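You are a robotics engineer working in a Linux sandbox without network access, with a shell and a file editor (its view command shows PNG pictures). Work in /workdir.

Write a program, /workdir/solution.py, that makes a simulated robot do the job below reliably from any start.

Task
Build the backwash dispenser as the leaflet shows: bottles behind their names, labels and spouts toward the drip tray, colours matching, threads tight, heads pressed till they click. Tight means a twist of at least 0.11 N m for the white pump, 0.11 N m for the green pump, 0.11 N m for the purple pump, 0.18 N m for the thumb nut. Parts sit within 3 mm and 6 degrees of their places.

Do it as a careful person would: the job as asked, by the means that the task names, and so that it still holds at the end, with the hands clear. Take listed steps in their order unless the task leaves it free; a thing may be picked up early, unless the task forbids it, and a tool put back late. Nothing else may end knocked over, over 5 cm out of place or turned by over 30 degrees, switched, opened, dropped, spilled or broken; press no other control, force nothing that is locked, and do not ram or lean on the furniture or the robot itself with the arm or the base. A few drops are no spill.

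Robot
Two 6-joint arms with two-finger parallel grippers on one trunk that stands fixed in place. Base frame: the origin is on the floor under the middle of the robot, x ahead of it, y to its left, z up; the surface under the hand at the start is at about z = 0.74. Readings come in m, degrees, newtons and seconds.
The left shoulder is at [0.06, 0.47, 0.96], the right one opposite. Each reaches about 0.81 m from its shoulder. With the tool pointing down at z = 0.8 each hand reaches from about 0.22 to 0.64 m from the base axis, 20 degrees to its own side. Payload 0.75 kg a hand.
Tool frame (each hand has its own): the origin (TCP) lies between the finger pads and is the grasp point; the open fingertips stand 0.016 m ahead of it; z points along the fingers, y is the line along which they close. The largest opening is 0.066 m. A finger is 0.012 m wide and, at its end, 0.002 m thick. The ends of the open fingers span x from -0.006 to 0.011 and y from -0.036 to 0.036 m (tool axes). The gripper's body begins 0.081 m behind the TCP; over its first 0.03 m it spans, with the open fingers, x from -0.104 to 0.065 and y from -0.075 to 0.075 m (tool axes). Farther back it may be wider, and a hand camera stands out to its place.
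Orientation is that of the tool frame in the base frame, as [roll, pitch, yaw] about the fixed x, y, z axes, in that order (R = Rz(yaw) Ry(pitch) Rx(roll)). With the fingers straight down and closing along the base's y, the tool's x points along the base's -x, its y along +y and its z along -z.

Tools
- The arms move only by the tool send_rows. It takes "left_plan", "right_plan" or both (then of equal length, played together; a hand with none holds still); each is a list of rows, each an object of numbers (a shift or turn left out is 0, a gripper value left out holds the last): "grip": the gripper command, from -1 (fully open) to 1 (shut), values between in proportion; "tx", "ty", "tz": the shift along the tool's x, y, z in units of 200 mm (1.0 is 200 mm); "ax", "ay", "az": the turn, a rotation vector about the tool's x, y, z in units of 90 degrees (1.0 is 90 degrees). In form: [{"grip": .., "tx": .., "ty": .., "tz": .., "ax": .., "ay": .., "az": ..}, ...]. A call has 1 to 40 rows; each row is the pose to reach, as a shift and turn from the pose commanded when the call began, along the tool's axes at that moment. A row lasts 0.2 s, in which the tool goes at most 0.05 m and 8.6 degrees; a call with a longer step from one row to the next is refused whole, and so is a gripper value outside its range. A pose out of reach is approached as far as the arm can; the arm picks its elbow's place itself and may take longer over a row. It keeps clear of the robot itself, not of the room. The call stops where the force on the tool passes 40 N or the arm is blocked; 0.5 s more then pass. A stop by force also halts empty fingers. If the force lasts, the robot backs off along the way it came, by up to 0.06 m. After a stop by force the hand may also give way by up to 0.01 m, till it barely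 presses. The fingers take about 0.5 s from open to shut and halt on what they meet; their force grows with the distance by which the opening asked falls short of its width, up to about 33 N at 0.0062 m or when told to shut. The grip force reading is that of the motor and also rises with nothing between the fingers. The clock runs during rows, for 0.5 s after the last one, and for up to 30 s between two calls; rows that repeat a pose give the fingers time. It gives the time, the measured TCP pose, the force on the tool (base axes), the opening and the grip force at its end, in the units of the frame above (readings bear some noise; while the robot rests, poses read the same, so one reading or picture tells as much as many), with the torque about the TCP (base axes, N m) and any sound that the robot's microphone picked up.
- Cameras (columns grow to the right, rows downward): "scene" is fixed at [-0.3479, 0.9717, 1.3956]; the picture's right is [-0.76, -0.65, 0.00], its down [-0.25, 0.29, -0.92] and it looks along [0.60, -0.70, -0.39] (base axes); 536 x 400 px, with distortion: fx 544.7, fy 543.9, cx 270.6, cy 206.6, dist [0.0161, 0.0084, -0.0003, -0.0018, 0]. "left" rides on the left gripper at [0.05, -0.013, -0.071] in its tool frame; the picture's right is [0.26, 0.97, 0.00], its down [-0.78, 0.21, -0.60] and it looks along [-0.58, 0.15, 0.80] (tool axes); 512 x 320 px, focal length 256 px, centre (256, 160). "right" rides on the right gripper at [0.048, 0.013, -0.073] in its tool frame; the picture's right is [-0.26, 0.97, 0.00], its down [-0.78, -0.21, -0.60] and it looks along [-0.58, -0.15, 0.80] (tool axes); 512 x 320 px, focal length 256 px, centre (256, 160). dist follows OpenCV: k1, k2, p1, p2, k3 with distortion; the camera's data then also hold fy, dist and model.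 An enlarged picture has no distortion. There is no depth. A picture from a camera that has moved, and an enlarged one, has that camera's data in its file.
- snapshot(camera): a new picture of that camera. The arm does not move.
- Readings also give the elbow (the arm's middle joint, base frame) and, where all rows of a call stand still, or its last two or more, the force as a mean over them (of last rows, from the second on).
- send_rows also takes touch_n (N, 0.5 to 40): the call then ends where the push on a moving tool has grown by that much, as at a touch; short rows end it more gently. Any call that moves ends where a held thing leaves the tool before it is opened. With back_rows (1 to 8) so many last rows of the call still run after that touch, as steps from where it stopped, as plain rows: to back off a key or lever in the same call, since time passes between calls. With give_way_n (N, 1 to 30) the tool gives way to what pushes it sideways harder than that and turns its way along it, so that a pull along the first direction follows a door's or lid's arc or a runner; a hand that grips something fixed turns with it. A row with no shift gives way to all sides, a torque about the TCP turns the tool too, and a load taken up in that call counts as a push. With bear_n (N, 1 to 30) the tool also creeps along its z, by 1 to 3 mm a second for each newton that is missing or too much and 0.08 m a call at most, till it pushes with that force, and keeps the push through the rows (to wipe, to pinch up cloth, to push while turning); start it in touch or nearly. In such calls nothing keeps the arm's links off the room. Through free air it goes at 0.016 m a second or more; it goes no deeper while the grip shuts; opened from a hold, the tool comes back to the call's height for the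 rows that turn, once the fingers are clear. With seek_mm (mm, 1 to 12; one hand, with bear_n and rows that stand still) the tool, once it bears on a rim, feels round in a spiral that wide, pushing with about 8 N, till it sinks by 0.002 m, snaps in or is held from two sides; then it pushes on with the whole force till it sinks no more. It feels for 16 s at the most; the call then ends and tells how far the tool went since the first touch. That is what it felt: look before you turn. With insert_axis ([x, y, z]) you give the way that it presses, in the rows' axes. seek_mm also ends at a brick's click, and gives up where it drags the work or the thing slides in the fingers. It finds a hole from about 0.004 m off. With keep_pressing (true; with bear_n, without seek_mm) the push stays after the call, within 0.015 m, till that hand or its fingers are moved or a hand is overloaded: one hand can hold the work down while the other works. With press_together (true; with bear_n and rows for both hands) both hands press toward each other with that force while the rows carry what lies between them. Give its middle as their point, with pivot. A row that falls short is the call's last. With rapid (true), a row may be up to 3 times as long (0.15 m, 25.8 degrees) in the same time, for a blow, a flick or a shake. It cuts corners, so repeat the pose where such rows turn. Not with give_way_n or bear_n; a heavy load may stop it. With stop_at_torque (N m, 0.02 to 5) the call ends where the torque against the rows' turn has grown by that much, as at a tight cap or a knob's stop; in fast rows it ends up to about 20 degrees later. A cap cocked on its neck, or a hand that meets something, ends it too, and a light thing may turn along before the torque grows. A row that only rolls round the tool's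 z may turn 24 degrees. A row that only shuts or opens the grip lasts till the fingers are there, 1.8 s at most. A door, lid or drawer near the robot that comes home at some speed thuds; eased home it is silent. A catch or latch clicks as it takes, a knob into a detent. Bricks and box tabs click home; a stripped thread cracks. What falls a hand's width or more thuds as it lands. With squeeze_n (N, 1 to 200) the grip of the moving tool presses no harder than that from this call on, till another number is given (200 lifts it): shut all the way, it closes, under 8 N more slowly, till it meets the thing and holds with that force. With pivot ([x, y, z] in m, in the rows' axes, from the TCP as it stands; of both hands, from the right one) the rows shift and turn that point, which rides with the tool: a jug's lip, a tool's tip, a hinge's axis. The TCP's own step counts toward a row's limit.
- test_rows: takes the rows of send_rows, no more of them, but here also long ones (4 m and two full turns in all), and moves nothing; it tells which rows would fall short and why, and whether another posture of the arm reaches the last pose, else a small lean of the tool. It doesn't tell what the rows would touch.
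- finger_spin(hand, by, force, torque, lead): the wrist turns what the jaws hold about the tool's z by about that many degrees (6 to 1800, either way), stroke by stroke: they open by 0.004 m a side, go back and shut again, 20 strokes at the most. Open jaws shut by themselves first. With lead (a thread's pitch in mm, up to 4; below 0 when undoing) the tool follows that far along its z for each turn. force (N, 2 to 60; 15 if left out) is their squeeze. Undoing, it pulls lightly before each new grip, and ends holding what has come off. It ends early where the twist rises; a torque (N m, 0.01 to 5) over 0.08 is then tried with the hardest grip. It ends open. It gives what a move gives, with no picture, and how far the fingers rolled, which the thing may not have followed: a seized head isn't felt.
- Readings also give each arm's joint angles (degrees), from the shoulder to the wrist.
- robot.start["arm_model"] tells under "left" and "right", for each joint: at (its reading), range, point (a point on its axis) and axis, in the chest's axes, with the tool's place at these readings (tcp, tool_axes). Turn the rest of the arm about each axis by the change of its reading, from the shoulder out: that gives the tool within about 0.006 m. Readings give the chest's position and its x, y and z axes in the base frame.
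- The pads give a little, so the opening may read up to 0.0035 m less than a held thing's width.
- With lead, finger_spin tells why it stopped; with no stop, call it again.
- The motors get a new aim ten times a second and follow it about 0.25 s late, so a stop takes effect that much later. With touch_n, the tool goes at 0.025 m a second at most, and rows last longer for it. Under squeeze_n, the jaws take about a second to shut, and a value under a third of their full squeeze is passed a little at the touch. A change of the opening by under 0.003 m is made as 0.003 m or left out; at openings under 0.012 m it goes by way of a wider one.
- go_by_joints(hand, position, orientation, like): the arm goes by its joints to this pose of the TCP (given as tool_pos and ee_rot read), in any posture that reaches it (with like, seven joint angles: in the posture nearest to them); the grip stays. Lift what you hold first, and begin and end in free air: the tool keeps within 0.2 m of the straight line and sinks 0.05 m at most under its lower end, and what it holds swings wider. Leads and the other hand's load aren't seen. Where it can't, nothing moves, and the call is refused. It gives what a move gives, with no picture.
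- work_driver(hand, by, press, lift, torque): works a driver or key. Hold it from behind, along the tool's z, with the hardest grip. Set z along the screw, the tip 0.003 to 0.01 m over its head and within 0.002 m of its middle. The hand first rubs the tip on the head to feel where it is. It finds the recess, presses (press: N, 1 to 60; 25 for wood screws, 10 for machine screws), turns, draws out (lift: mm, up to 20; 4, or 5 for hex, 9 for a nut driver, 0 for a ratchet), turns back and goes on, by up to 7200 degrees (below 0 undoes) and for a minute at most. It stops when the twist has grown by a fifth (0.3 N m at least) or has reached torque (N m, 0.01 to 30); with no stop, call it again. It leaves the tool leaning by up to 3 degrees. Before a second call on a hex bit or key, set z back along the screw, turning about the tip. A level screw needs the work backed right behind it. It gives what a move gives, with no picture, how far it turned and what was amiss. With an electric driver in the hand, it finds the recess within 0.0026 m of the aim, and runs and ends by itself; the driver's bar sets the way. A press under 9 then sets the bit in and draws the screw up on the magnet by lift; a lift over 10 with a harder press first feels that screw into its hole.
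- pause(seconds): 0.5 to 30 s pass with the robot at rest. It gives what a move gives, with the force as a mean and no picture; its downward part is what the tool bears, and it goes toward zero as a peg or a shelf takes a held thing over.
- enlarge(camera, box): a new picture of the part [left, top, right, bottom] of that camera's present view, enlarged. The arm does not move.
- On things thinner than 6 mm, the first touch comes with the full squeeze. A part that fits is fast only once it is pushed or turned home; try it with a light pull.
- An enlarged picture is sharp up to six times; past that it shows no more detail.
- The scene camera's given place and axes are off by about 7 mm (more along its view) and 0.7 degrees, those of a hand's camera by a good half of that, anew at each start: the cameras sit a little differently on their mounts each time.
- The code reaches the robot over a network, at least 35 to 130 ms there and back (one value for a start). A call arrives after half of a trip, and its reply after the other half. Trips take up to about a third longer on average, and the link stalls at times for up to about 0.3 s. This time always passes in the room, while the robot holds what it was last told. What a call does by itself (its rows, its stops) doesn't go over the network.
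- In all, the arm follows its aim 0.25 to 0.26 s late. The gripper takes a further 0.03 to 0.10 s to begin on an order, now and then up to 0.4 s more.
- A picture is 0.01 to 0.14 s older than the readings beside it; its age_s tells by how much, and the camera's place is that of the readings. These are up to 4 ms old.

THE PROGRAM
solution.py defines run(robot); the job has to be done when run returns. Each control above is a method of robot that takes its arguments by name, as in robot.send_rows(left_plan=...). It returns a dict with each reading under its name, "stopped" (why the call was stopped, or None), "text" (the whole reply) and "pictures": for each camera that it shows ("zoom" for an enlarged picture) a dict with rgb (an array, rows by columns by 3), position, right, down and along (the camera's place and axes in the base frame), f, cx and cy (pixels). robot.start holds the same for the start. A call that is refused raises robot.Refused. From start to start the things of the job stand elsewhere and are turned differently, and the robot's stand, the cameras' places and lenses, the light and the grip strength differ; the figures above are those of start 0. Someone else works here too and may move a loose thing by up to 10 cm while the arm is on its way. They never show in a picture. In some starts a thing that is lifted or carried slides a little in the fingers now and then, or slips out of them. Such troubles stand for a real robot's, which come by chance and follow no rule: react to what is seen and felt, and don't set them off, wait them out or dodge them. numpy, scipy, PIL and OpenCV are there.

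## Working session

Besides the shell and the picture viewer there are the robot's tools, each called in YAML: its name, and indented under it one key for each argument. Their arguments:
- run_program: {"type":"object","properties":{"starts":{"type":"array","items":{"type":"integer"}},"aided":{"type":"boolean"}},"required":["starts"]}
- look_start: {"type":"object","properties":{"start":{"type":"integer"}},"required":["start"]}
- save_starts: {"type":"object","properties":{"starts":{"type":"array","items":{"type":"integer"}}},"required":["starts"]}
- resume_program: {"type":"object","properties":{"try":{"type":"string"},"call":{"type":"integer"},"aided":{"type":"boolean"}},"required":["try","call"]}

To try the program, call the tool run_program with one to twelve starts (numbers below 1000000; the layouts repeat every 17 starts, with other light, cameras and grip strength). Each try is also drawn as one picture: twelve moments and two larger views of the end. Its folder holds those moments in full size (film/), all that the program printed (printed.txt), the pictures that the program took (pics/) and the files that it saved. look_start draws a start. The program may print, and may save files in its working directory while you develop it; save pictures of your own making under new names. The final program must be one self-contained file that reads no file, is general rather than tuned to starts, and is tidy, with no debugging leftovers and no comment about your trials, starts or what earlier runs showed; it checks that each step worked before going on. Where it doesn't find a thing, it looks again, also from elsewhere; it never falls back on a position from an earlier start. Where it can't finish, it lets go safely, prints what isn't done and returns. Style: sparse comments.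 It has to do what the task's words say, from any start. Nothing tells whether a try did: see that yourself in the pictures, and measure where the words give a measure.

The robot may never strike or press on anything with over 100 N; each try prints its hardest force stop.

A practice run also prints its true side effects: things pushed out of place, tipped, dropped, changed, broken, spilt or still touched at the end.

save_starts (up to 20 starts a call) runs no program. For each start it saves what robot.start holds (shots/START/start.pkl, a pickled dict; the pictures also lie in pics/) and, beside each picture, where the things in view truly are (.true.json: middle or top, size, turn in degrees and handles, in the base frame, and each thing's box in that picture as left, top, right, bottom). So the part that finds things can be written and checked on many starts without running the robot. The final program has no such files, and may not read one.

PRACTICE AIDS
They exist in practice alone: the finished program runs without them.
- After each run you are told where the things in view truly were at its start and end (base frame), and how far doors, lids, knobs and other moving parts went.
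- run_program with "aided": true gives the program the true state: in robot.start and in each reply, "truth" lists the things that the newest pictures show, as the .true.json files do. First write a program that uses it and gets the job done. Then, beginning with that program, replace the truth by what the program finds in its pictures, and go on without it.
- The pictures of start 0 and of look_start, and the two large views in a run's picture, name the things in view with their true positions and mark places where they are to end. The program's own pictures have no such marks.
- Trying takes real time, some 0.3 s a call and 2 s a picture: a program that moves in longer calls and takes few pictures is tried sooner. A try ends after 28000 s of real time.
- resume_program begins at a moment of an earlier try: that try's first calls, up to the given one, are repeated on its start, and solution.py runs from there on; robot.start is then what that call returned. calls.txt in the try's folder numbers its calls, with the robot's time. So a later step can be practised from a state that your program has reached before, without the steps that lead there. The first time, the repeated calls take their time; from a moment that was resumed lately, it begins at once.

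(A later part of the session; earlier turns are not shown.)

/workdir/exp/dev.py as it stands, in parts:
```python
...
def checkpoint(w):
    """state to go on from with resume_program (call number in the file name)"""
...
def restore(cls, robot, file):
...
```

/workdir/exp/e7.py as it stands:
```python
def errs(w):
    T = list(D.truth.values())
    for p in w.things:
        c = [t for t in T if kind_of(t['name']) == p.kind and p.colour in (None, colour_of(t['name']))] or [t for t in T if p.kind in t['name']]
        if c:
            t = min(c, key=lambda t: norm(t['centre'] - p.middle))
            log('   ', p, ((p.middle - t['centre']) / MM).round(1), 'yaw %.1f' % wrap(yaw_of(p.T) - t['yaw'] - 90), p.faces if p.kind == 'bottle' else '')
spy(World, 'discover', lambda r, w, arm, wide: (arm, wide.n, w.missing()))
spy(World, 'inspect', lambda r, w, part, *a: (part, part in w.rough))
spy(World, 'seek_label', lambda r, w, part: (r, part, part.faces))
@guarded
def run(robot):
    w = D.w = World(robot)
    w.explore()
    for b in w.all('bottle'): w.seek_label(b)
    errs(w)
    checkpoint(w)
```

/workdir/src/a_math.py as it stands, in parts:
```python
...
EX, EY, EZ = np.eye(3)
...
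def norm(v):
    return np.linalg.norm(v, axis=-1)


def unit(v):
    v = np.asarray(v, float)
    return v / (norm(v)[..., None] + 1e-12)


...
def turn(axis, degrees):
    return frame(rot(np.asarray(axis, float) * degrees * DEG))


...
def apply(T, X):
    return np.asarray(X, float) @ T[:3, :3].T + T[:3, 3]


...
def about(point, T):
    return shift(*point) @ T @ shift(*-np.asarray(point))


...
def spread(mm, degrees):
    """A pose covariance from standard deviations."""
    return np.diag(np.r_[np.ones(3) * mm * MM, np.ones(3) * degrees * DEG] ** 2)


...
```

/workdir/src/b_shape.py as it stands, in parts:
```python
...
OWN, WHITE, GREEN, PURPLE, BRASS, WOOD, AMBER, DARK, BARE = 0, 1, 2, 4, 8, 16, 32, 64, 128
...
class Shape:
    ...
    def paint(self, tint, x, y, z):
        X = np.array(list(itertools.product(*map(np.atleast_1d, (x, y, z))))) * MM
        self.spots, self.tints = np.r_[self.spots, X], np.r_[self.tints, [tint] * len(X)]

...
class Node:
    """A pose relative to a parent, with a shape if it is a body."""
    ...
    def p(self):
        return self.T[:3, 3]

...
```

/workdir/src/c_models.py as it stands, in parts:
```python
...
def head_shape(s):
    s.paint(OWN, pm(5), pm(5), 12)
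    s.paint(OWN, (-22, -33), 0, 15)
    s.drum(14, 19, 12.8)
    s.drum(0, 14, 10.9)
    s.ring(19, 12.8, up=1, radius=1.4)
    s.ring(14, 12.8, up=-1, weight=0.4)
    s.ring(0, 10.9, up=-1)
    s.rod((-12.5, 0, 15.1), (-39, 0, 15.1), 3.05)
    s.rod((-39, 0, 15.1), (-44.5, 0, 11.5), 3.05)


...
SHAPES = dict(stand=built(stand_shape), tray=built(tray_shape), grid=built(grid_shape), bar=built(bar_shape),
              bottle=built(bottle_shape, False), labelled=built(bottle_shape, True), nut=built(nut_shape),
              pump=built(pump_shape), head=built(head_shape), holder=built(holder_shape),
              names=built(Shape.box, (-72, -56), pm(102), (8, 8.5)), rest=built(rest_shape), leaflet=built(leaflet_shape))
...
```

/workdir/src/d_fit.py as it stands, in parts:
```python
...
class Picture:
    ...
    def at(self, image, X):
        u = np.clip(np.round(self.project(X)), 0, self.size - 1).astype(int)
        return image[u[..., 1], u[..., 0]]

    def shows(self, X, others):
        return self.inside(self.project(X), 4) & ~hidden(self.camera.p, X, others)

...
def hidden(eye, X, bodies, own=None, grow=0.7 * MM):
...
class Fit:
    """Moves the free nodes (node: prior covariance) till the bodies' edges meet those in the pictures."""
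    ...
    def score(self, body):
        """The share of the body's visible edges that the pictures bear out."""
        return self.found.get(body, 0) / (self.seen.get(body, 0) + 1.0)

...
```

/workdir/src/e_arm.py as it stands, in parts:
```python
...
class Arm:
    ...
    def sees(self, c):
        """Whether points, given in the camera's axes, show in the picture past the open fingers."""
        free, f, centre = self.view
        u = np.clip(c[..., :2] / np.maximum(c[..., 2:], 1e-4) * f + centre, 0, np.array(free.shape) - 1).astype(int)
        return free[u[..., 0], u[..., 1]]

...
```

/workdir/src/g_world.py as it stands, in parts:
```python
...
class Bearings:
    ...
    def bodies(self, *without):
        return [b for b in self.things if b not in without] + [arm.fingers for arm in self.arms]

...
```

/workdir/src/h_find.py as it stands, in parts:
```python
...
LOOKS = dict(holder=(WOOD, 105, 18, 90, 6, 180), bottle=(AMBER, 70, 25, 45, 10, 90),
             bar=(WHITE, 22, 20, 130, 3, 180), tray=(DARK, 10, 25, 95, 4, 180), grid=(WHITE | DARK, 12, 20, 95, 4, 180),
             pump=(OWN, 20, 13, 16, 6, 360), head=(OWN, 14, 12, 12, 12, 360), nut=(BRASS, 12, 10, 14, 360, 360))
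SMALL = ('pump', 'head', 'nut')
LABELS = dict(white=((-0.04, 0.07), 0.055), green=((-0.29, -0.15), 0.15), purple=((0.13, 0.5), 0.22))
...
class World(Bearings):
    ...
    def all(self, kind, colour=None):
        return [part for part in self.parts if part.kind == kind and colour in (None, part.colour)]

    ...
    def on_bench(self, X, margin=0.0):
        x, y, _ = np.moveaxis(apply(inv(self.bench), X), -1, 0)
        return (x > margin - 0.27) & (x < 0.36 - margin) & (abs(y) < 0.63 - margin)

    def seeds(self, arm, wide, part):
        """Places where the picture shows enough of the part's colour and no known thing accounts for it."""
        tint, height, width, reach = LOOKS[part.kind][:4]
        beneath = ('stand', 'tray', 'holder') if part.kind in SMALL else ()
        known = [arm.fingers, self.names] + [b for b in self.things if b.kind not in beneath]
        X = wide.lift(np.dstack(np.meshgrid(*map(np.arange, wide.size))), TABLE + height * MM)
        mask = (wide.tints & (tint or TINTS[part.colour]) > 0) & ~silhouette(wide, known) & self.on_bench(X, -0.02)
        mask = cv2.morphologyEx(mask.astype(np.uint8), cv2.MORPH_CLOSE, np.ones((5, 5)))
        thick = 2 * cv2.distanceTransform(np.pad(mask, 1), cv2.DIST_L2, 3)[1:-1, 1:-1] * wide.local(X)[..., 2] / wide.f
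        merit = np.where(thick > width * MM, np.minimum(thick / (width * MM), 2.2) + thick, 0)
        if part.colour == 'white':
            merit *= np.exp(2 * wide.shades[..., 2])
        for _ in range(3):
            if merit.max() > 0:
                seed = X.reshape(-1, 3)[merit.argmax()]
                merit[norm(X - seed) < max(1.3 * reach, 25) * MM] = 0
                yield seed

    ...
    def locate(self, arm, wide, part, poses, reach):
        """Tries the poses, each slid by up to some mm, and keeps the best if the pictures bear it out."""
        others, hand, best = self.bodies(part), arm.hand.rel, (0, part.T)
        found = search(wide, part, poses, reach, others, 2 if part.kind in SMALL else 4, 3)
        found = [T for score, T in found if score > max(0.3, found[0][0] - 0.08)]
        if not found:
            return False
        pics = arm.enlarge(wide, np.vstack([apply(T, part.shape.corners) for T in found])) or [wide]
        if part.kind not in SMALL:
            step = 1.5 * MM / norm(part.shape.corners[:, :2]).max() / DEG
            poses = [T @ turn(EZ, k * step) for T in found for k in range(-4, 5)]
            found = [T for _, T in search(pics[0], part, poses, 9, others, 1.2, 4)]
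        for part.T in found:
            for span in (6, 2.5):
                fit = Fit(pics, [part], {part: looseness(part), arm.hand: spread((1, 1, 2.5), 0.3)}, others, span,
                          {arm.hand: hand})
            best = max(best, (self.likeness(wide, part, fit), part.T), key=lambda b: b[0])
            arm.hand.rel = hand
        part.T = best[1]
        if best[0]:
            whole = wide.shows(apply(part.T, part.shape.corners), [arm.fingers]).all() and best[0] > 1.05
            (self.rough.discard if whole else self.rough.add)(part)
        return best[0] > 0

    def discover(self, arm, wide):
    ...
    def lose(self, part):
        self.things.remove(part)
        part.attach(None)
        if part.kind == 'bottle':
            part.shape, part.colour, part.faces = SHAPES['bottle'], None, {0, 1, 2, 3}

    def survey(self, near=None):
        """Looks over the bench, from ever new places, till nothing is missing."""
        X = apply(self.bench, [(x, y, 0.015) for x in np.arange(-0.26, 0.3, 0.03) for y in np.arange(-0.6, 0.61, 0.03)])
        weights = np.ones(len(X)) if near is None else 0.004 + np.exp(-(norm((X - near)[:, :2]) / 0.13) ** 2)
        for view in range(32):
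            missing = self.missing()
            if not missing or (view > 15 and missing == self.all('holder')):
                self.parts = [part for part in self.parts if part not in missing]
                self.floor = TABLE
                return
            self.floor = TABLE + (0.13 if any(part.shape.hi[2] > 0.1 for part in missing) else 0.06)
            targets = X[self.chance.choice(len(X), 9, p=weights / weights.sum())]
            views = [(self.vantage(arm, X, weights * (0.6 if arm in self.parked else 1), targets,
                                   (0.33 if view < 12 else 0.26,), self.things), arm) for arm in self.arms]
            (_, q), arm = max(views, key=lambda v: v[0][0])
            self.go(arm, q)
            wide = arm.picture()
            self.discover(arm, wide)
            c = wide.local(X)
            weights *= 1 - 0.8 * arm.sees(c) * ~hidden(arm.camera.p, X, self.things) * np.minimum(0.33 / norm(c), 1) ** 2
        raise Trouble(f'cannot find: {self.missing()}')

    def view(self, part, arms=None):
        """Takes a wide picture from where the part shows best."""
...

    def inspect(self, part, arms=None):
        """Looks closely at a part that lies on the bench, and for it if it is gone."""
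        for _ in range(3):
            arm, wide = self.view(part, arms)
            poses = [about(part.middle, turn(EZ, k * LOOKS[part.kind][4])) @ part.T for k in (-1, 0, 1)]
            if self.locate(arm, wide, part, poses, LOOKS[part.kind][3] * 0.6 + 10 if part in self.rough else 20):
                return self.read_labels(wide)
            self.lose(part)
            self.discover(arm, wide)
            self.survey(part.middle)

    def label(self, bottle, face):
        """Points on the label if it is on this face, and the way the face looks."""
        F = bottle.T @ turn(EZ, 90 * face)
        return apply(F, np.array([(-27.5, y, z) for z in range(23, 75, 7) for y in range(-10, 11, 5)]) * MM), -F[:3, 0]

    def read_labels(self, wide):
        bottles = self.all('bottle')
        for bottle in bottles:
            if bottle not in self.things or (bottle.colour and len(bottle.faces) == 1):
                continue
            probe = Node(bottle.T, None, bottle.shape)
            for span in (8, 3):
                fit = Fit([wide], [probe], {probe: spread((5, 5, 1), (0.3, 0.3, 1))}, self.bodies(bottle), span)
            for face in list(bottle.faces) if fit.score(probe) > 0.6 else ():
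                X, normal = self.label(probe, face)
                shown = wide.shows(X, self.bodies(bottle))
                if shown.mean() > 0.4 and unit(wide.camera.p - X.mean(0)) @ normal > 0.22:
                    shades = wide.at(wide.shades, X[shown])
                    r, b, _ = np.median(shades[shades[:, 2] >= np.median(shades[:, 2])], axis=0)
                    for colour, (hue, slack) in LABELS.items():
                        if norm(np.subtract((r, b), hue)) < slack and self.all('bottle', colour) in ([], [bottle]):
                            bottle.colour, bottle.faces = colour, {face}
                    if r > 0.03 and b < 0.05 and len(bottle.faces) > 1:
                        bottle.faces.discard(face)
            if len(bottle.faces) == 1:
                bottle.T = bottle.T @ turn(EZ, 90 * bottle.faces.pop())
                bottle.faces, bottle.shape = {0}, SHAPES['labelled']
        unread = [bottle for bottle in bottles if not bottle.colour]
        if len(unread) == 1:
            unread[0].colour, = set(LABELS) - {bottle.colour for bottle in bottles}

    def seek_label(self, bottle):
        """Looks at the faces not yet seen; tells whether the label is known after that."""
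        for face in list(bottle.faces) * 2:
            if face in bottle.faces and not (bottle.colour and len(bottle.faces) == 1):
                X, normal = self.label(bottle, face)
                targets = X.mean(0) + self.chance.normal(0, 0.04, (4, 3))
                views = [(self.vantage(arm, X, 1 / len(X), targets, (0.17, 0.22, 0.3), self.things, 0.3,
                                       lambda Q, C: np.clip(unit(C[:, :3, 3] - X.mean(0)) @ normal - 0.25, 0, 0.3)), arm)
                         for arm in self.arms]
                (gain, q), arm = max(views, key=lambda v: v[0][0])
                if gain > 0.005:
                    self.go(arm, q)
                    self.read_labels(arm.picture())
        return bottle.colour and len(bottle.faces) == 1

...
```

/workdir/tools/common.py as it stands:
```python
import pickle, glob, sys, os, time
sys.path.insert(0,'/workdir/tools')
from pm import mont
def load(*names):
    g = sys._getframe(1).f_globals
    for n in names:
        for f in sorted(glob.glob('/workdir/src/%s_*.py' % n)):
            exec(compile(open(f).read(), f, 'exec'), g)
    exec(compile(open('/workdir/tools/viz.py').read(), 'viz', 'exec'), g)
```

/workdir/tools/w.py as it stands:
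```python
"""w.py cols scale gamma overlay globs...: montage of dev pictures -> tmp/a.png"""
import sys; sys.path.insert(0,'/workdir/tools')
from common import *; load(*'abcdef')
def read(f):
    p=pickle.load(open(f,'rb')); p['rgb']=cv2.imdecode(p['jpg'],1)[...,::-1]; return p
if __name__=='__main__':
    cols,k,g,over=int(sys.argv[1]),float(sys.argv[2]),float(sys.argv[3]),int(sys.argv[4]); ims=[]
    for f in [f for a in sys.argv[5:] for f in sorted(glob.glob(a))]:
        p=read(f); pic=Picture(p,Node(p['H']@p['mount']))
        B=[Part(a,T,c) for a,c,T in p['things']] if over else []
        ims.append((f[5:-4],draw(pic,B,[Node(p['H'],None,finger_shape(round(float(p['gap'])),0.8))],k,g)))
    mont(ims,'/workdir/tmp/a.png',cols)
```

run_program:
  starts: [34,35,36,37,39,42]
  aided: true

```text
start 34: the program ran to its end; ended at 177 s after 124 calls; force stops 0; side effects: none; picture: runs/014_start34/film.png
truly, at the start (base frame, m): shampoo refill bottle middle [0.527, 0.346, 0.802], turned -87.0 degrees; conditioner refill bottle middle [0.449, 0.448, 0.802], turned 71.0 degrees; toner refill bottle middle [0.583, 0.26, 0.802], turned -82.0 degrees; locking bar middle [0.669, 0.354, 0.758], turned -84.0 degrees; drip tray middle [0.426, -0.145, 0.749], turned -87.0 degrees; drip grid middle [0.395, 0.218, 0.755], turned -103.0 degrees; white pump middle [0.452, -0.434, 0.755], turned 64.0 degrees; white pump head middle [0.572, -0.353, 0.749], turned -44.0 degrees; green pump middle [0.472, -0.069, 0.759], turned 120.0 degrees; green pump head middle [0.665, -0.503, 0.749], turned -13.0 degrees; purple pump middle [0.394, -0.481, 0.755], turned 49.0 degrees; purple pump head middle [0.556, -0.277, 0.749], turned -96.0 degrees;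 thumb nut middle [0.386, -0.377, 0.748], turned -159.0 degrees; thumb nut middle [0.442, -0.318, 0.748], turned -112.0 degrees; pump holder middle [0.664, -0.303, 0.796], turned -87.0 degrees; large hot roller middle [0.447, 0.927, 0.758], turned -87.0 degrees
truly, at the end (base frame, m): shampoo refill bottle middle [0.527, 0.346, 0.802], turned -87.0 degrees; conditioner refill bottle middle [0.449, 0.448, 0.802], turned 71.0 degrees; toner refill bottle middle [0.583, 0.26, 0.802], turned -82.0 degrees; locking bar middle [0.669, 0.354, 0.758], turned -84.0 degrees; drip tray middle [0.426, -0.145, 0.749], turned -87.0 degrees; drip grid middle [0.395, 0.218, 0.755], turned -103.0 degrees; white pump middle [0.452, -0.434, 0.755], turned 64.0 degrees; white pump head middle [0.572, -0.353, 0.749], turned -44.0 degrees; green pump middle [0.472, -0.069, 0.759], turned 120.0 degrees; green pump head middle [0.665, -0.503, 0.749], turned -13.0 degrees; purple pump middle [0.394, -0.481, 0.755], turned 49.0 degrees; purple pump head middle [0.556, -0.277, 0.749], turned -96.0 degrees; thumb nut middle [0.386, -0.377, 0.748], turned -159.0 degrees; thumb nut middle [0.442, -0.318, 0.748], turned -112.0 degrees; pump holder middle [0.664, -0.303, 0.796], turned -87.0 degrees; dispenser stand middle [0.593, -0.007, 0.804], turned -87.0 degrees

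start 35: the program ran to its end; ended at 153 s after 122 calls; force stops 0; side effects: none; picture: runs/014_start35/film.png
truly, at the start (base frame, m): shampoo refill bottle middle [0.517, 0.447, 0.802], turned -103.0 degrees; conditioner refill bottle middle [0.425, 0.418, 0.802], turned -135.0 degrees; toner refill bottle middle [0.468, 0.329, 0.802], turned -51.0 degrees; locking bar middle [0.606, 0.432, 0.758], turned -86.0 degrees; drip tray middle [0.444, -0.038, 0.749], turned -86.0 degrees; drip grid middle [0.394, 0.212, 0.755], turned -84.0 degrees; white pump middle [0.421, -0.257, 0.752], turned -41.0 degrees; white pump head middle [0.587, -0.234, 0.749], turned -75.0 degrees; green pump middle [0.442, 0.061, 0.761], turned -6.0 degrees; green pump head middle [0.568, -0.397, 0.749], turned 81.0 degrees; purple pump middle [0.742, -0.227, 0.759], turned -81.0 degrees; purple pump head middle [0.596, -0.179, 0.749], turned -99.0 degrees; thumb nut middle [0.469, -0.178, 0.748], turned 158.0 degrees; thumb nut middle [0.47, -0.368, 0.748], turned -144.0 degrees; dispenser stand middle [0.588, 0.102, 0.804], turned -88.0 degrees
truly, at the end (base frame, m): shampoo refill bottle middle [0.517, 0.447, 0.802], turned -103.0 degrees; conditioner refill bottle middle [0.425, 0.418, 0.802], turned -135.0 degrees; toner refill bottle middle [0.468, 0.329, 0.802], turned -51.0 degrees; locking bar middle [0.606, 0.432, 0.758], turned -86.0 degrees; drip tray middle [0.444, -0.038, 0.749], turned -86.0 degrees; drip grid middle [0.394, 0.212, 0.755], turned -84.0 degrees; white pump middle [0.421, -0.257, 0.752], turned -41.0 degrees; white pump head middle [0.587, -0.234, 0.749], turned -75.0 degrees; green pump middle [0.442, 0.061, 0.761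], turned -6.0 degrees; green pump head middle [0.568, -0.397, 0.749], turned 81.0 degrees; purple pump middle [0.742, -0.227, 0.759], turned -81.0 degrees; purple pump head middle [0.596, -0.179, 0.749], turned -99.0 degrees; thumb nut middle [0.469, -0.178, 0.748], turned 158.0 degrees; thumb nut middle [0.47, -0.368, 0.748], turned -144.0 degrees; bar rest middle [0.606, 0.432, 0.747], turned -86.0 degrees; dispenser stand middle [0.588, 0.102, 0.804], turned -88.0 degrees

start 36: the program ran to its end; ended at 155 s after 107 calls; force stops 0; side effects: none; picture: runs/014_start36/film.png
truly, at the start (base frame, m): shampoo refill bottle middle [0.517, 0.334, 0.802], turned -85.0 degrees; conditioner refill bottle middle [0.525, 0.501, 0.802], turned -10.0 degrees; toner refill bottle middle [0.532, 0.232, 0.802], turned -130.0 degrees; locking bar middle [0.648, 0.342, 0.758], turned -93.0 degrees; drip tray middle [0.433, -0.097, 0.749], turned 82.0 degrees; drip grid middle [0.371, 0.336, 0.755], turned 88.0 degrees; white pump middle [0.41, -0.349, 0.752], turned 175.0 degrees; white pump head middle [0.497, -0.28, 0.749], turned -78.0 degrees; green pump middle [0.383, -0.25, 0.752], turned 148.0 degrees; green pump head middle [0.495, -0.416, 0.749], turned 27.0 degrees; purple pump middle [0.645, -0.273, 0.756], turned -93.0 degrees; purple pump head middle [0.533, -0.194, 0.749], turned 54.0 degrees; thumb nut middle [0.358, -0.361, 0.748], turned 86.0 degrees; thumb nut middle [0.345, -0.423, 0.748], turned 5.0 degrees; dispenser stand middle [0.574, 0.021, 0.804], turned -93.0 degrees; pump holder middle [0.613, -0.282, 0.796], turned -93.0 degrees
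truly, at the end (base frame, m): shampoo refill bottle middle [0.517, 0.334, 0.802], turned -85.0 degrees; conditioner refill bottle middle [0.525, 0.501, 0.802], turned -10.0 degrees; toner refill bottle middle [0.532, 0.232, 0.802], turned -130.0 degrees; locking bar middle [0.648, 0.342, 0.758], turned -93.0 degrees; drip tray middle [0.433, -0.097, 0.749], turned 82.0 degrees; drip grid middle [0.371, 0.336, 0.755], turned 88.0 degrees; white pump middle [0.41, -0.349, 0.752], turned 175.0 degrees; white pump head middle [0.497, -0.28, 0.749], turned -78.0 degrees; green pump middle [0.383, -0.25, 0.752], turned 148.0 degrees; green pump head middle [0.495, -0.416, 0.749], turned 27.0 degrees; purple pump middle [0.645, -0.273, 0.756], turned -93.0 degrees; purple pump head middle [0.533, -0.194, 0.749], turned 54.0 degrees; thumb nut middle [0.358, -0.361, 0.748], turned 86.0 degrees; thumb nut middle [0.345, -0.423, 0.748], turned 5.0 degrees; bar rest middle [0.648, 0.342, 0.747], turned -93.0 degrees

start 37: the program ran to its end; ended at 156 s after 105 calls; force stops 0; side effects: none; picture: runs/014_start37/film.png
truly, at the start (base frame, m): shampoo refill bottle middle [0.472, 0.313, 0.802], turned -81.0 degrees; conditioner refill bottle middle [0.392, 0.344, 0.802], turned 121.0 degrees; toner refill bottle middle [0.409, 0.141, 0.802], turned -81.0 degrees; locking bar middle [0.576, 0.284, 0.758], turned -97.0 degrees; drip tray middle [0.391, -0.148, 0.749], turned -92.0 degrees; drip grid middle [0.285, -0.088, 0.755], turned 85.0 degrees; white pump middle [0.601, -0.5, 0.752], turned 1.0 degrees; white pump head middle [0.342, -0.294, 0.749], turned -98.0 degrees; green pump middle [0.339, -0.456, 0.752], turned -64.0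 degrees; green pump head middle [0.465, -0.398, 0.749], turned -89.0 degrees; purple pump middle [0.276, -0.436, 0.755], turned 69.0 degrees; purple pump head middle [0.459, -0.288, 0.749], turned 60.0 degrees; thumb nut middle [0.269, -0.384, 0.748], turned -100.0 degrees; thumb nut middle [0.528, -0.492, 0.748], turned 112.0 degrees; pump holder middle [0.57, -0.333, 0.796], turned -93.0 degrees; dispenser stand middle [0.529, -0.031, 0.804], turned -93.0 degrees
truly, at the end (base frame, m): shampoo refill bottle middle [0.472, 0.313, 0.802], turned -81.0 degrees; conditioner refill bottle middle [0.392, 0.344, 0.802], turned 121.0 degrees; toner refill bottle middle [0.409, 0.141, 0.802], turned -81.0 degrees; locking bar middle [0.576, 0.284, 0.758], turned -97.0 degrees; drip tray middle [0.391, -0.148, 0.749], turned -92.0 degrees; drip grid middle [0.285, -0.088, 0.755], turned 85.0 degrees; white pump head middle [0.342, -0.294, 0.749], turned -98.0 degrees; green pump middle [0.339, -0.456, 0.752], turned -64.0 degrees; green pump head middle [0.465, -0.398, 0.749], turned -89.0 degrees; purple pump middle [0.276, -0.436, 0.755], turned 69.0 degrees; purple pump head middle [0.459, -0.288, 0.749], turned 60.0 degrees; thumb nut middle [0.269, -0.384, 0.748], turned -100.0 degrees; pump holder middle [0.57, -0.333, 0.796], turned -93.0 degrees

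start 39: the program ran to its end; ended at 146 s after 98 calls; force stops 0; side effects: none; picture: runs/014_start39/film.png
truly, at the start (base frame, m): shampoo refill bottle middle [0.489, 0.361, 0.802], turned -104.0 degrees; conditioner refill bottle middle [0.412, 0.49, 0.802], turned -46.0 degrees; toner refill bottle middle [0.504, 0.281, 0.802], turned -77.0 degrees; locking bar middle [0.627, 0.368, 0.758], turned -90.0 degrees; drip tray middle [0.339, -0.11, 0.749], turned -80.0 degrees; drip grid middle [0.346, 0.184, 0.755], turned -99.0 degrees; white pump middle [0.656, -0.515, 0.755], turned -65.0 degrees; white pump head middle [0.414, -0.29, 0.749], turned -56.0 degrees; green pump middle [0.645, 0.09, 0.755], turned 112.0 degrees; green pump head middle [0.485, -0.429, 0.749], turned 4.0 degrees; purple pump middle [0.408, -0.001, 0.755], turned 93.0 degrees; purple pump head middle [0.553, -0.152, 0.749], turned -85.0 degrees; thumb nut middle [0.42, -0.209, 0.748], turned -56.0 degrees; thumb nut middle [0.364, -0.398, 0.748], turned 87.0 degrees; dispenser stand middle [0.537, 0.038, 0.804], turned -88.0 degrees; pump holder middle [0.627, -0.303, 0.796], turned -83.0 degrees
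truly, at the end (base frame, m): shampoo refill bottle middle [0.489, 0.361, 0.802], turned -104.0 degrees; conditioner refill bottle middle [0.412, 0.49, 0.802], turned -46.0 degrees; toner refill bottle middle [0.504, 0.281, 0.802], turned -77.0 degrees; locking bar middle [0.627, 0.368, 0.758], turned -90.0 degrees; drip tray middle [0.339, -0.11, 0.749], turned -80.0 degrees; drip grid middle [0.346, 0.184, 0.755], turned -99.0 degrees; white pump middle [0.656, -0.515, 0.755], turned -65.0 degrees; white pump head middle [0.414, -0.29, 0.749], turned -56.0 degrees; green pump middle [0.645, 0.09, 0.755], turned 112.0 degrees; green pump head middle [0.485, -0.429, 0.749], turned 4.0 degrees; purple pump middle [0.408, -0.001, 0.755], turned 93.0 degrees; purple pump head middle [0.553, -0.152, 0.749], turned -85.0 degrees; thumb nut middle [0.42, -0.209, 0.748], turned -56.0 degrees; thumb nut middle [0.364, -0.398, 0.748], turned 87.0 degrees; bar rest middle [0.627, 0.368, 0.747], turned -90.0 degrees; dispenser stand middle [0.537, 0.038, 0.804], turned -88.0 degrees

start 42: the program ran to its end; ended at 245 s after 143 calls; force stops 0; side effects: none; picture: runs/014_start42/film.png
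truly, at the start (base frame, m): shampoo refill bottle middle [0.452, 0.376, 0.802], turned -66.0 degrees; conditioner refill bottle middle [0.421, 0.538, 0.802], turned 76.0 degrees; toner refill bottle middle [0.447, 0.287, 0.802], turned -64.0 degrees; locking bar middle [0.539, 0.395, 0.758], turned -78.0 degrees; drip tray middle [0.405, -0.057, 0.749], turned -61.0 degrees; drip grid middle [0.326, 0.384, 0.755], turned -65.0 degrees; white pump middle [0.422, -0.133, 0.762], turned -151.0 degrees; white pump head middle [0.553, -0.261, 0.749], turned -81.0 degrees; green pump middle [0.497, -0.377, 0.752], turned 156.0 degrees; green pump head middle [0.507, -0.326, 0.749], turned -83.0 degrees; purple pump middle [0.679, -0.058, 0.752], turned 52.0 degrees; purple pump head middle [0.464, -0.201, 0.749], turned -82.0 degrees; thumb nut middle [0.38, -0.293, 0.748], turned -72.0 degrees; thumb nut middle [0.437, -0.267, 0.748], turned 29.0 degrees; dispenser stand middle [0.545, 0.077, 0.804], turned -84.0 degrees; pump holder middle [0.634, -0.215, 0.796], turned -84.0 degrees
truly, at the end (base frame, m): shampoo refill bottle middle [0.452, 0.376, 0.802], turned -66.0 degrees; conditioner refill bottle middle [0.421, 0.538, 0.802], turned 76.0 degrees; toner refill bottle middle [0.447, 0.287, 0.802], turned -64.0 degrees; locking bar middle [0.539, 0.395, 0.758], turned -78.0 degrees; drip tray middle [0.405, -0.057, 0.749], turned -61.0 degrees; drip grid middle [0.326, 0.384, 0.755], turned -65.0 degrees; white pump middle [0.422, -0.133, 0.762], turned -151.0 degrees; white pump head middle [0.553, -0.261, 0.749], turned -81.0 degrees; green pump middle [0.497, -0.377, 0.752], turned 156.0 degrees; green pump head middle [0.507, -0.326, 0.749], turned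 -83.0 degrees; purple pump middle [0.679, -0.058, 0.752], turned 52.0 degrees; purple pump head middle [0.464, -0.201, 0.749], turned -82.0 degrees; thumb nut middle [0.38, -0.293, 0.748], turned -72.0 degrees; thumb nut middle [0.437, -0.267, 0.748], turned 29.0 degrees; pump holder middle [0.634, -0.215, 0.796], turned -84.0 degrees; dispenser stand middle [0.545, 0.077, 0.804], turned -84.0 degrees
ceback (most recent call last):
  File "solution.py", line 1647, in run
    try: main(robot)
         ~~~~^^^^^^^
  File "solution.py", line 1689, in run
    w.explore()
    ~~~~~~~~~^^
  File "solution.py", line 1583, in explore
    self.survey()
    ~~~~~~~~~~~^^
  File "solution.py", line 1507, in survey
    raise Trouble(f'cannot find: {self.missing()}')
<run_path>.Trouble: cannot find: [nut]
```

```bash
cd /workdir && for n in 34 35 36 37 39; do echo == $n; grep -c discover runs/014_start$n/out.txt; grep -E "inspect|seek|end" runs/014_start$n/out.txt | tr '\n' ' '; echo; done; grep "     " runs/014_start35/out.txt;  grep "bottle \[" runs/014_start3[4679]/out.txt | cut -d']' -f2-; grep discover runs/014_start42/out.txt | cut -c1-120 | head -14; python tools/w.py 3 0.8 1.2 1 $(grep "discover (right" runs/014_start42/out.txt | tail -9 | sed 's/.*right, \([0-9]*\),.*/\1/' | xargs printf "runs/014_start42/p%05dw.pkl ")
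```

```text
== 34
7
[102] inspect (holder, False) [106] inspect (purple bottle, True) [109] inspect (white bottle, False) [112] inspect (green bottle, False) [114] inspect (tray, True) [118] inspect (purple pump, False) [121] inspect (purple head, False) [124] inspect (white head, False) [124] seek_label (True, purple bottle, {0}) [124] seek_label (True, white bottle, {0}) [124] seek_label (True, green bottle, {0}) [124] end: real 145 s, cpu 26 s, clock None 
== 35
10
[79] inspect (holder, False) [83] inspect (white bottle, False) [106] inspect (tray, True) [109] inspect (grid, False) [113] inspect (purple pump, False) [116] inspect (green pump, False) [119] inspect (white head, False) [119] seek_label (True, purple bottle, {0}) [119] seek_label (True, white bottle, {0}) [122] seek_label (True, green bottle, {0}) [122] end: real 129 s, cpu 22 s, clock None 
== 36
6
[83] inspect (holder, False) [87] inspect (bottle, False) [90] inspect (tray, False) [93] inspect (grid, False) [97] inspect (nut, False) [100] inspect (white pump, False) [100] seek_label (True, purple bottle, {0}) [107] seek_label (True, green bottle, {0}) [107] seek_label (True, white bottle, {0}) [107] end: real 118 s, cpu 19 s, clock None 
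== 37
6
[86] inspect (holder, True) [90] inspect (white bottle, False) [93] inspect (tray, True) [96] inspect (grid, False) [98] inspect (bar, True) [102] inspect (purple pump, False) [105] inspect (green pump, False) [105] seek_label (True, purple bottle, {0}) [105] seek_label (True, white bottle, {0}) [105] seek_label (True, green bottle, {0}) [105] end: real 124 s, cpu 22 s, clock None 
== 39
3
[79] inspect (holder, False) [82] inspect (grid, False) [85] inspect (green pump, False) [98] seek_label (False, purple bottle, {0, 2, 3}) [98] seek_label (True, green bottle, {0}) [98] seek_label (True, white bottle, {0}) [98] end: real 113 s, cpu 18 s, clock None 
[122]     stand [ 5.3 -3.3 -0.7] yaw 0.5 
[122]     holder [-0.3 -1.5  0.3] yaw 0.7 
[122]     purple bottle [ 1.4 -4.7 -0. ] yaw 1.1 {0}
[122]     white bottle [ 3.8 -1.3 -0. ] yaw 0.0 {0}
[122]     nut [ 7.7 -6.4  0.2] yaw 112.0 
[122]     purple head [ 5.6 -6.5  0.5] yaw 0.3 
[122]     white head [ 1.9 -4.   0.5] yaw 0.1 
[122]     green bottle [ 2.5  1.6 -0. ] yaw 0.6 {0}
[122]     grid [ 6.  -1.4 -0. ] yaw 0.2 
[122]     bar [ 0.3 -0.2 -0. ] yaw -0.1 
[122]     green pump [ 4.4 -3.3 -1.7] yaw 133.6 
[122]     nut [ 1.9 -3.   0.2] yaw 54.0 
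[122]     purple pump [-3.1 -4.6 -4.7] yaw 99.5 
[122]     green head [ 1.6 -2.6  0.5] yaw 0.1 
[122]     white pump [ 1.6 -6.9  1.5] yaw 89.0 
[122]     tray [ 3.9  0.5 -0. ] yaw 0.1 
[122]     rest [ 0.3 -0.2  0. ] yaw -0.1 
     purple bottle [ 0.6 -0.6 -0.1] yaw 0.5 {0}
     white bottle [ 0.2 -2.1 -0.1] yaw 0.2 {0}
     green bottle [ 0.5 -1.4 -0. ] yaw 0.1 {0}
     purple bottle [-2.6  0.8 -0. ] yaw 0.9 {0}
     green bottle [-7.1  0.5 -0.1] yaw -179.4 {0}
     white bottle [-2.8  4.5 -0. ] yaw -0.5 {0}
     purple bottle [ 0.3 -4.1 -0. ] yaw -0.1 {0}
     white bottle [-1.6  3.5 -0.3] yaw -0.5 {0}
     green bottle [ 1.8  4.3 -0. ] yaw 0.1 {0}
     purple bottle [  7.1 -15.9   0. ] yaw -9.7 {0, 2, 3}
     green bottle [ 4.2  1.2 -0. ] yaw -0.3 {0}
     white bottle [ 4.   0.5 -0. ] yaw 0.2 {0}
[55] discover (right, 41, [bottle, bottle, tray, grid, nut, nut, purple pump, purple head, green pump, green head, white
[65] discover (right, 57, [bottle, bottle, tray, grid, nut, nut, purple pump, white pump])
[73] discover (right, 67, [grid, nut, nut, purple pump])
[77] discover (right, 75, [nut, nut, purple pump])
[79] discover (right, 79, [nut, nut, purple pump])
[82] discover (left, 82, [nut, nut, purple pump])
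[84] discover (left, 84, [nut, nut, purple pump])
[90] discover (left, 86, [nut, nut, purple pump])
[93] discover (left, 92, [nut, nut])
[96] discover (left, 95, [nut])
[98] discover (left, 98, [nut])
[100] discover (left, 100, [nut])
[102] discover (left, 102, [nut])
[104] discover (left, 104, [nut])
```

View /workdir/tmp/a.png

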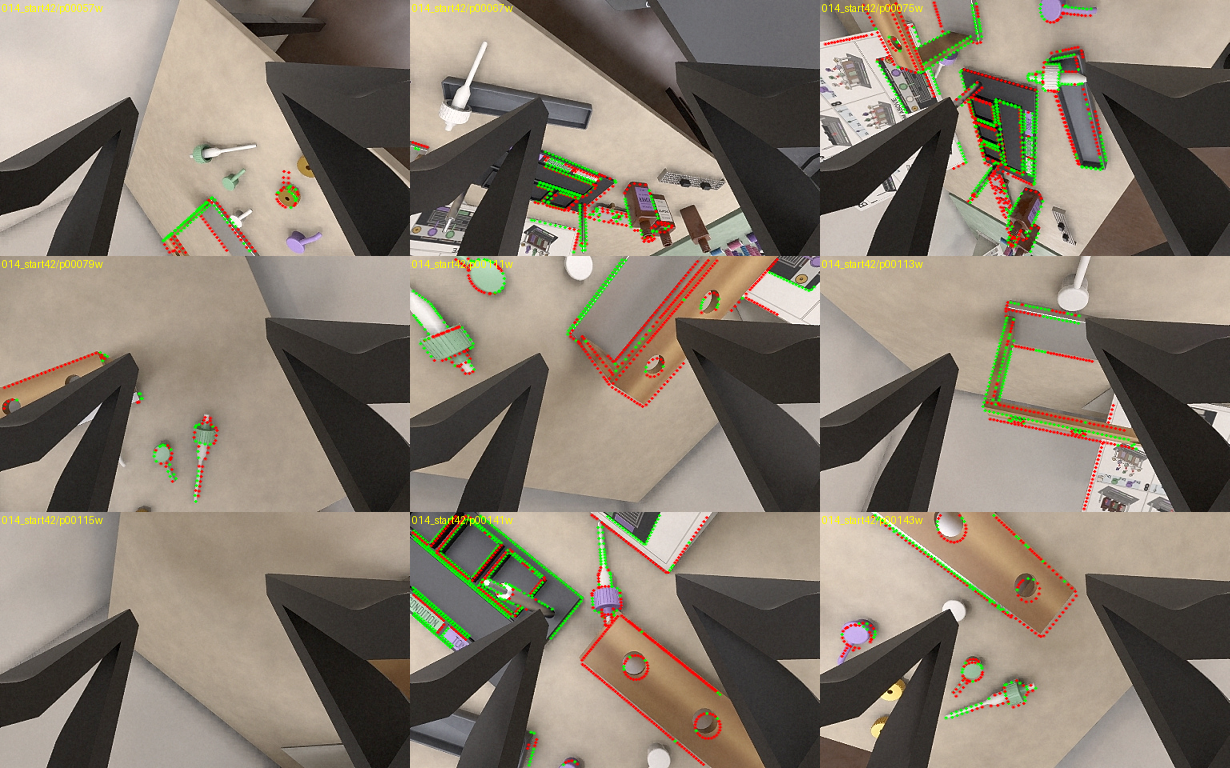

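```bash
cd /workdir && grep discover runs/014_start39/out.txt | cut -c1-150; python tools/w.py 4 0.62 1.2 1 $(ls runs/014_start39/p*w.pkl | tail -12)
```

```text
[62] discover (right, 40, [bottle, tray, grid, nut, nut, green head, white pump, white head])
[72] discover (right, 64, [bottle, grid])
[76] discover (right, 74, [])
```

View /workdir/tmp/a.png

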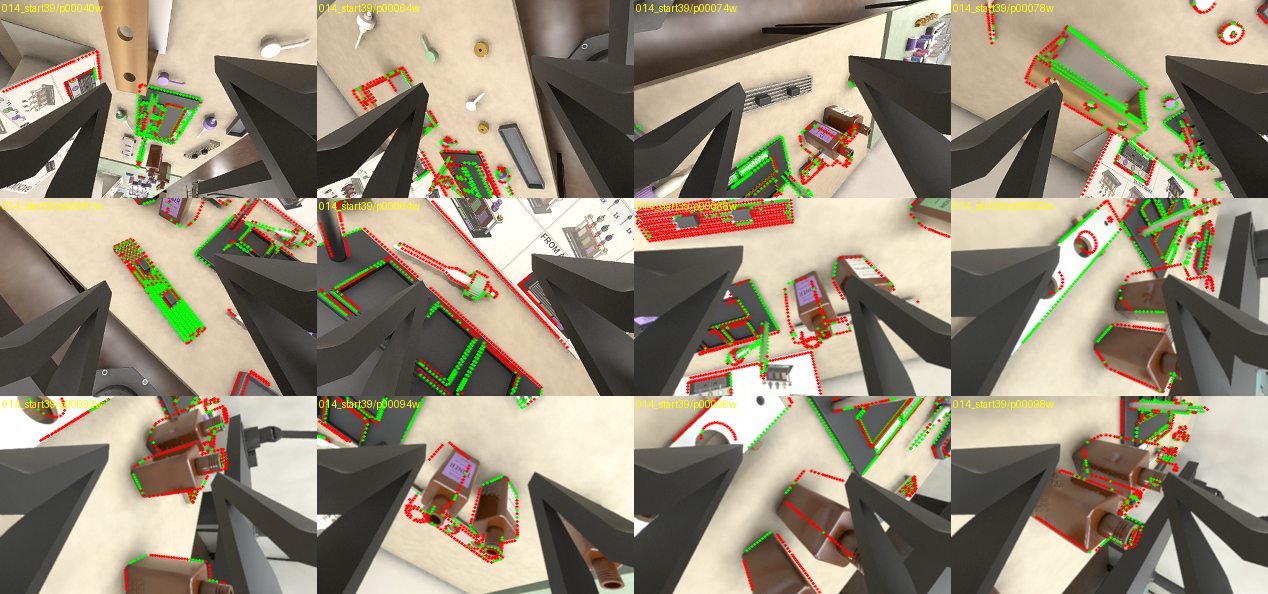

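```bash
cd /workdir && python - <<'E'
s=open('src/h_find.py').read()
s=s.replace("""            whole = wide.shows(apply(part.T, part.shape.corners), [arm.fingers]).all() and best[0] > 1.05
            (self.rough.discard if whole else self.rough.add)(part)
""","""            whole = wide.shows(apply(part.T, part.shape.spots), [arm.fingers]).all()
            near = norm(wide.camera.p - part.middle) < 0.42
            (self.rough.discard if whole and near and best[0] > 1.05 else self.rough.add)(part)
""")
s=s.replace("& self.on_bench(X, -0.02)\n","& self.on_bench(X, -0.02)\n        mask &= norm(X - wide.camera.p) < 0.6\n")
s=s.replace("""            targets = X[self.chance.choice(len(X), 9""","""            if view in (10, 20):
                for part in [p for p in self.things if p.kind in SMALL and not p.parent and (view > 10 or p in self.rough)]:
                    self.recheck(part)
                weights = np.sqrt(weights)
            targets = X[self.chance.choice(len(X), 9""")
s=s.replace("""            weights *= 1 - 0.8 * arm.sees(c) * ~hidden(arm.camera.p, X, self.things) * np.minimum(0.33 / norm(c), 1) ** 2
""","""            seen = arm.sees(c) * np.minimum(0.33 / norm(c), 1) ** 2
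            weights *= 1 - seen * np.where(hidden(arm.camera.p, X, self.things), 0.35, 0.8)
""")
a,b=s.index("    def inspect("),s.index("    def label(")
s=s[:a]+'''    def recheck(self, part, arms=None):
        arm, wide = self.view(part, arms)
        poses = [about(part.middle, turn(EZ, k * LOOKS[part.kind][4])) @ part.T for k in (-1, 0, 1)]
        if self.locate(arm, wide, part, poses, LOOKS[part.kind][3] * 0.6 + 20 if part in self.rough else 20):
            self.read_labels(wide)
            return True
        self.lose(part)
        self.discover(arm, wide)
        return False

    def inspect(self, part, arms=None):
        """Looks closely at a part that lies on the bench, and for it if it is gone."""
        for _ in range(3):
            if part in self.things and self.recheck(part, arms):
                return
            self.survey(part.middle)

'''+s[b:]
a,b=s.index("    def read_labels("),s.index("    def seek_label(")
s=s[:a]+'''    def read_labels(self, wide):
        bottles = [bottle for bottle in self.all('bottle') if bottle in self.things]
        for bottle in bottles:
            if bottle.shape is SHAPES['labelled']:
                continue
            probe = Node(bottle.T, None, bottle.shape)
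            for span in (8, 3):
                fit = Fit([wide], [probe], {probe: spread((5, 5, 1), (0.3, 0.3, 1))}, self.bodies(bottle), span)
            for face in range(4) if fit.score(probe) > 0.6 else ():
                X, normal = self.label(probe, face)
                shown = wide.shows(X, self.bodies(bottle))
                if shown.mean() > 0.4 and unit(wide.camera.p - X.mean(0)) @ normal > 0.22:
                    shades = wide.at(wide.shades, X[shown])
                    r, b, _ = np.median(shades[shades[:, 2] >= np.median(shades[:, 2])], axis=0)
                    for colour, (hue, slack) in LABELS.items():
                        if norm(np.subtract((r, b), hue)) < slack and self.all('bottle', colour) in ([], [bottle]):
                            bottle.colour, bottle.faces, bottle.shape = colour, {face}, SHAPES['labelled']
                    if r > 0.03 and b < 0.05 and len(bottle.faces) > 1 and len(bottles) == 3:
                        bottle.faces.discard(face)
            if len(bottle.faces) == 1:
                bottle.T, bottle.faces = bottle.T @ turn(EZ, 90 * bottle.faces.pop()), {0}
        unread = [bottle for bottle in self.all('bottle') if not bottle.colour]
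        if len(unread) == 1:
            unread[0].colour, = set(LABELS) - {bottle.colour for bottle in self.all('bottle')}

'''+s[b:]
open('src/h_find.py','w').write(s)
s=open('src/c_models.py').read()
s=s.replace("s.paint(OWN, (-22, -33), 0, 15)","s.paint(OWN, (-20, -26, -32, -37), 0, 15)")
open('src/c_models.py','w').write(s)
E
python tools/w.py 4 0.62 1.2 1 $(ls runs/014_start36/p*w.pkl | tail -12); head -5 runs/014_start36/calls.txt | cut -c1-200; tail -2 runs/014_start36/calls.txt | cut -c1-200
```

```text
1 2.4 s send_rows
2 5.0 s send_rows
3 6.1 s send_rows
4 6.2 s snapshot
5 7.1 s send_rows
106 154.5 s send_rows
107 154.5 s snapshot
```

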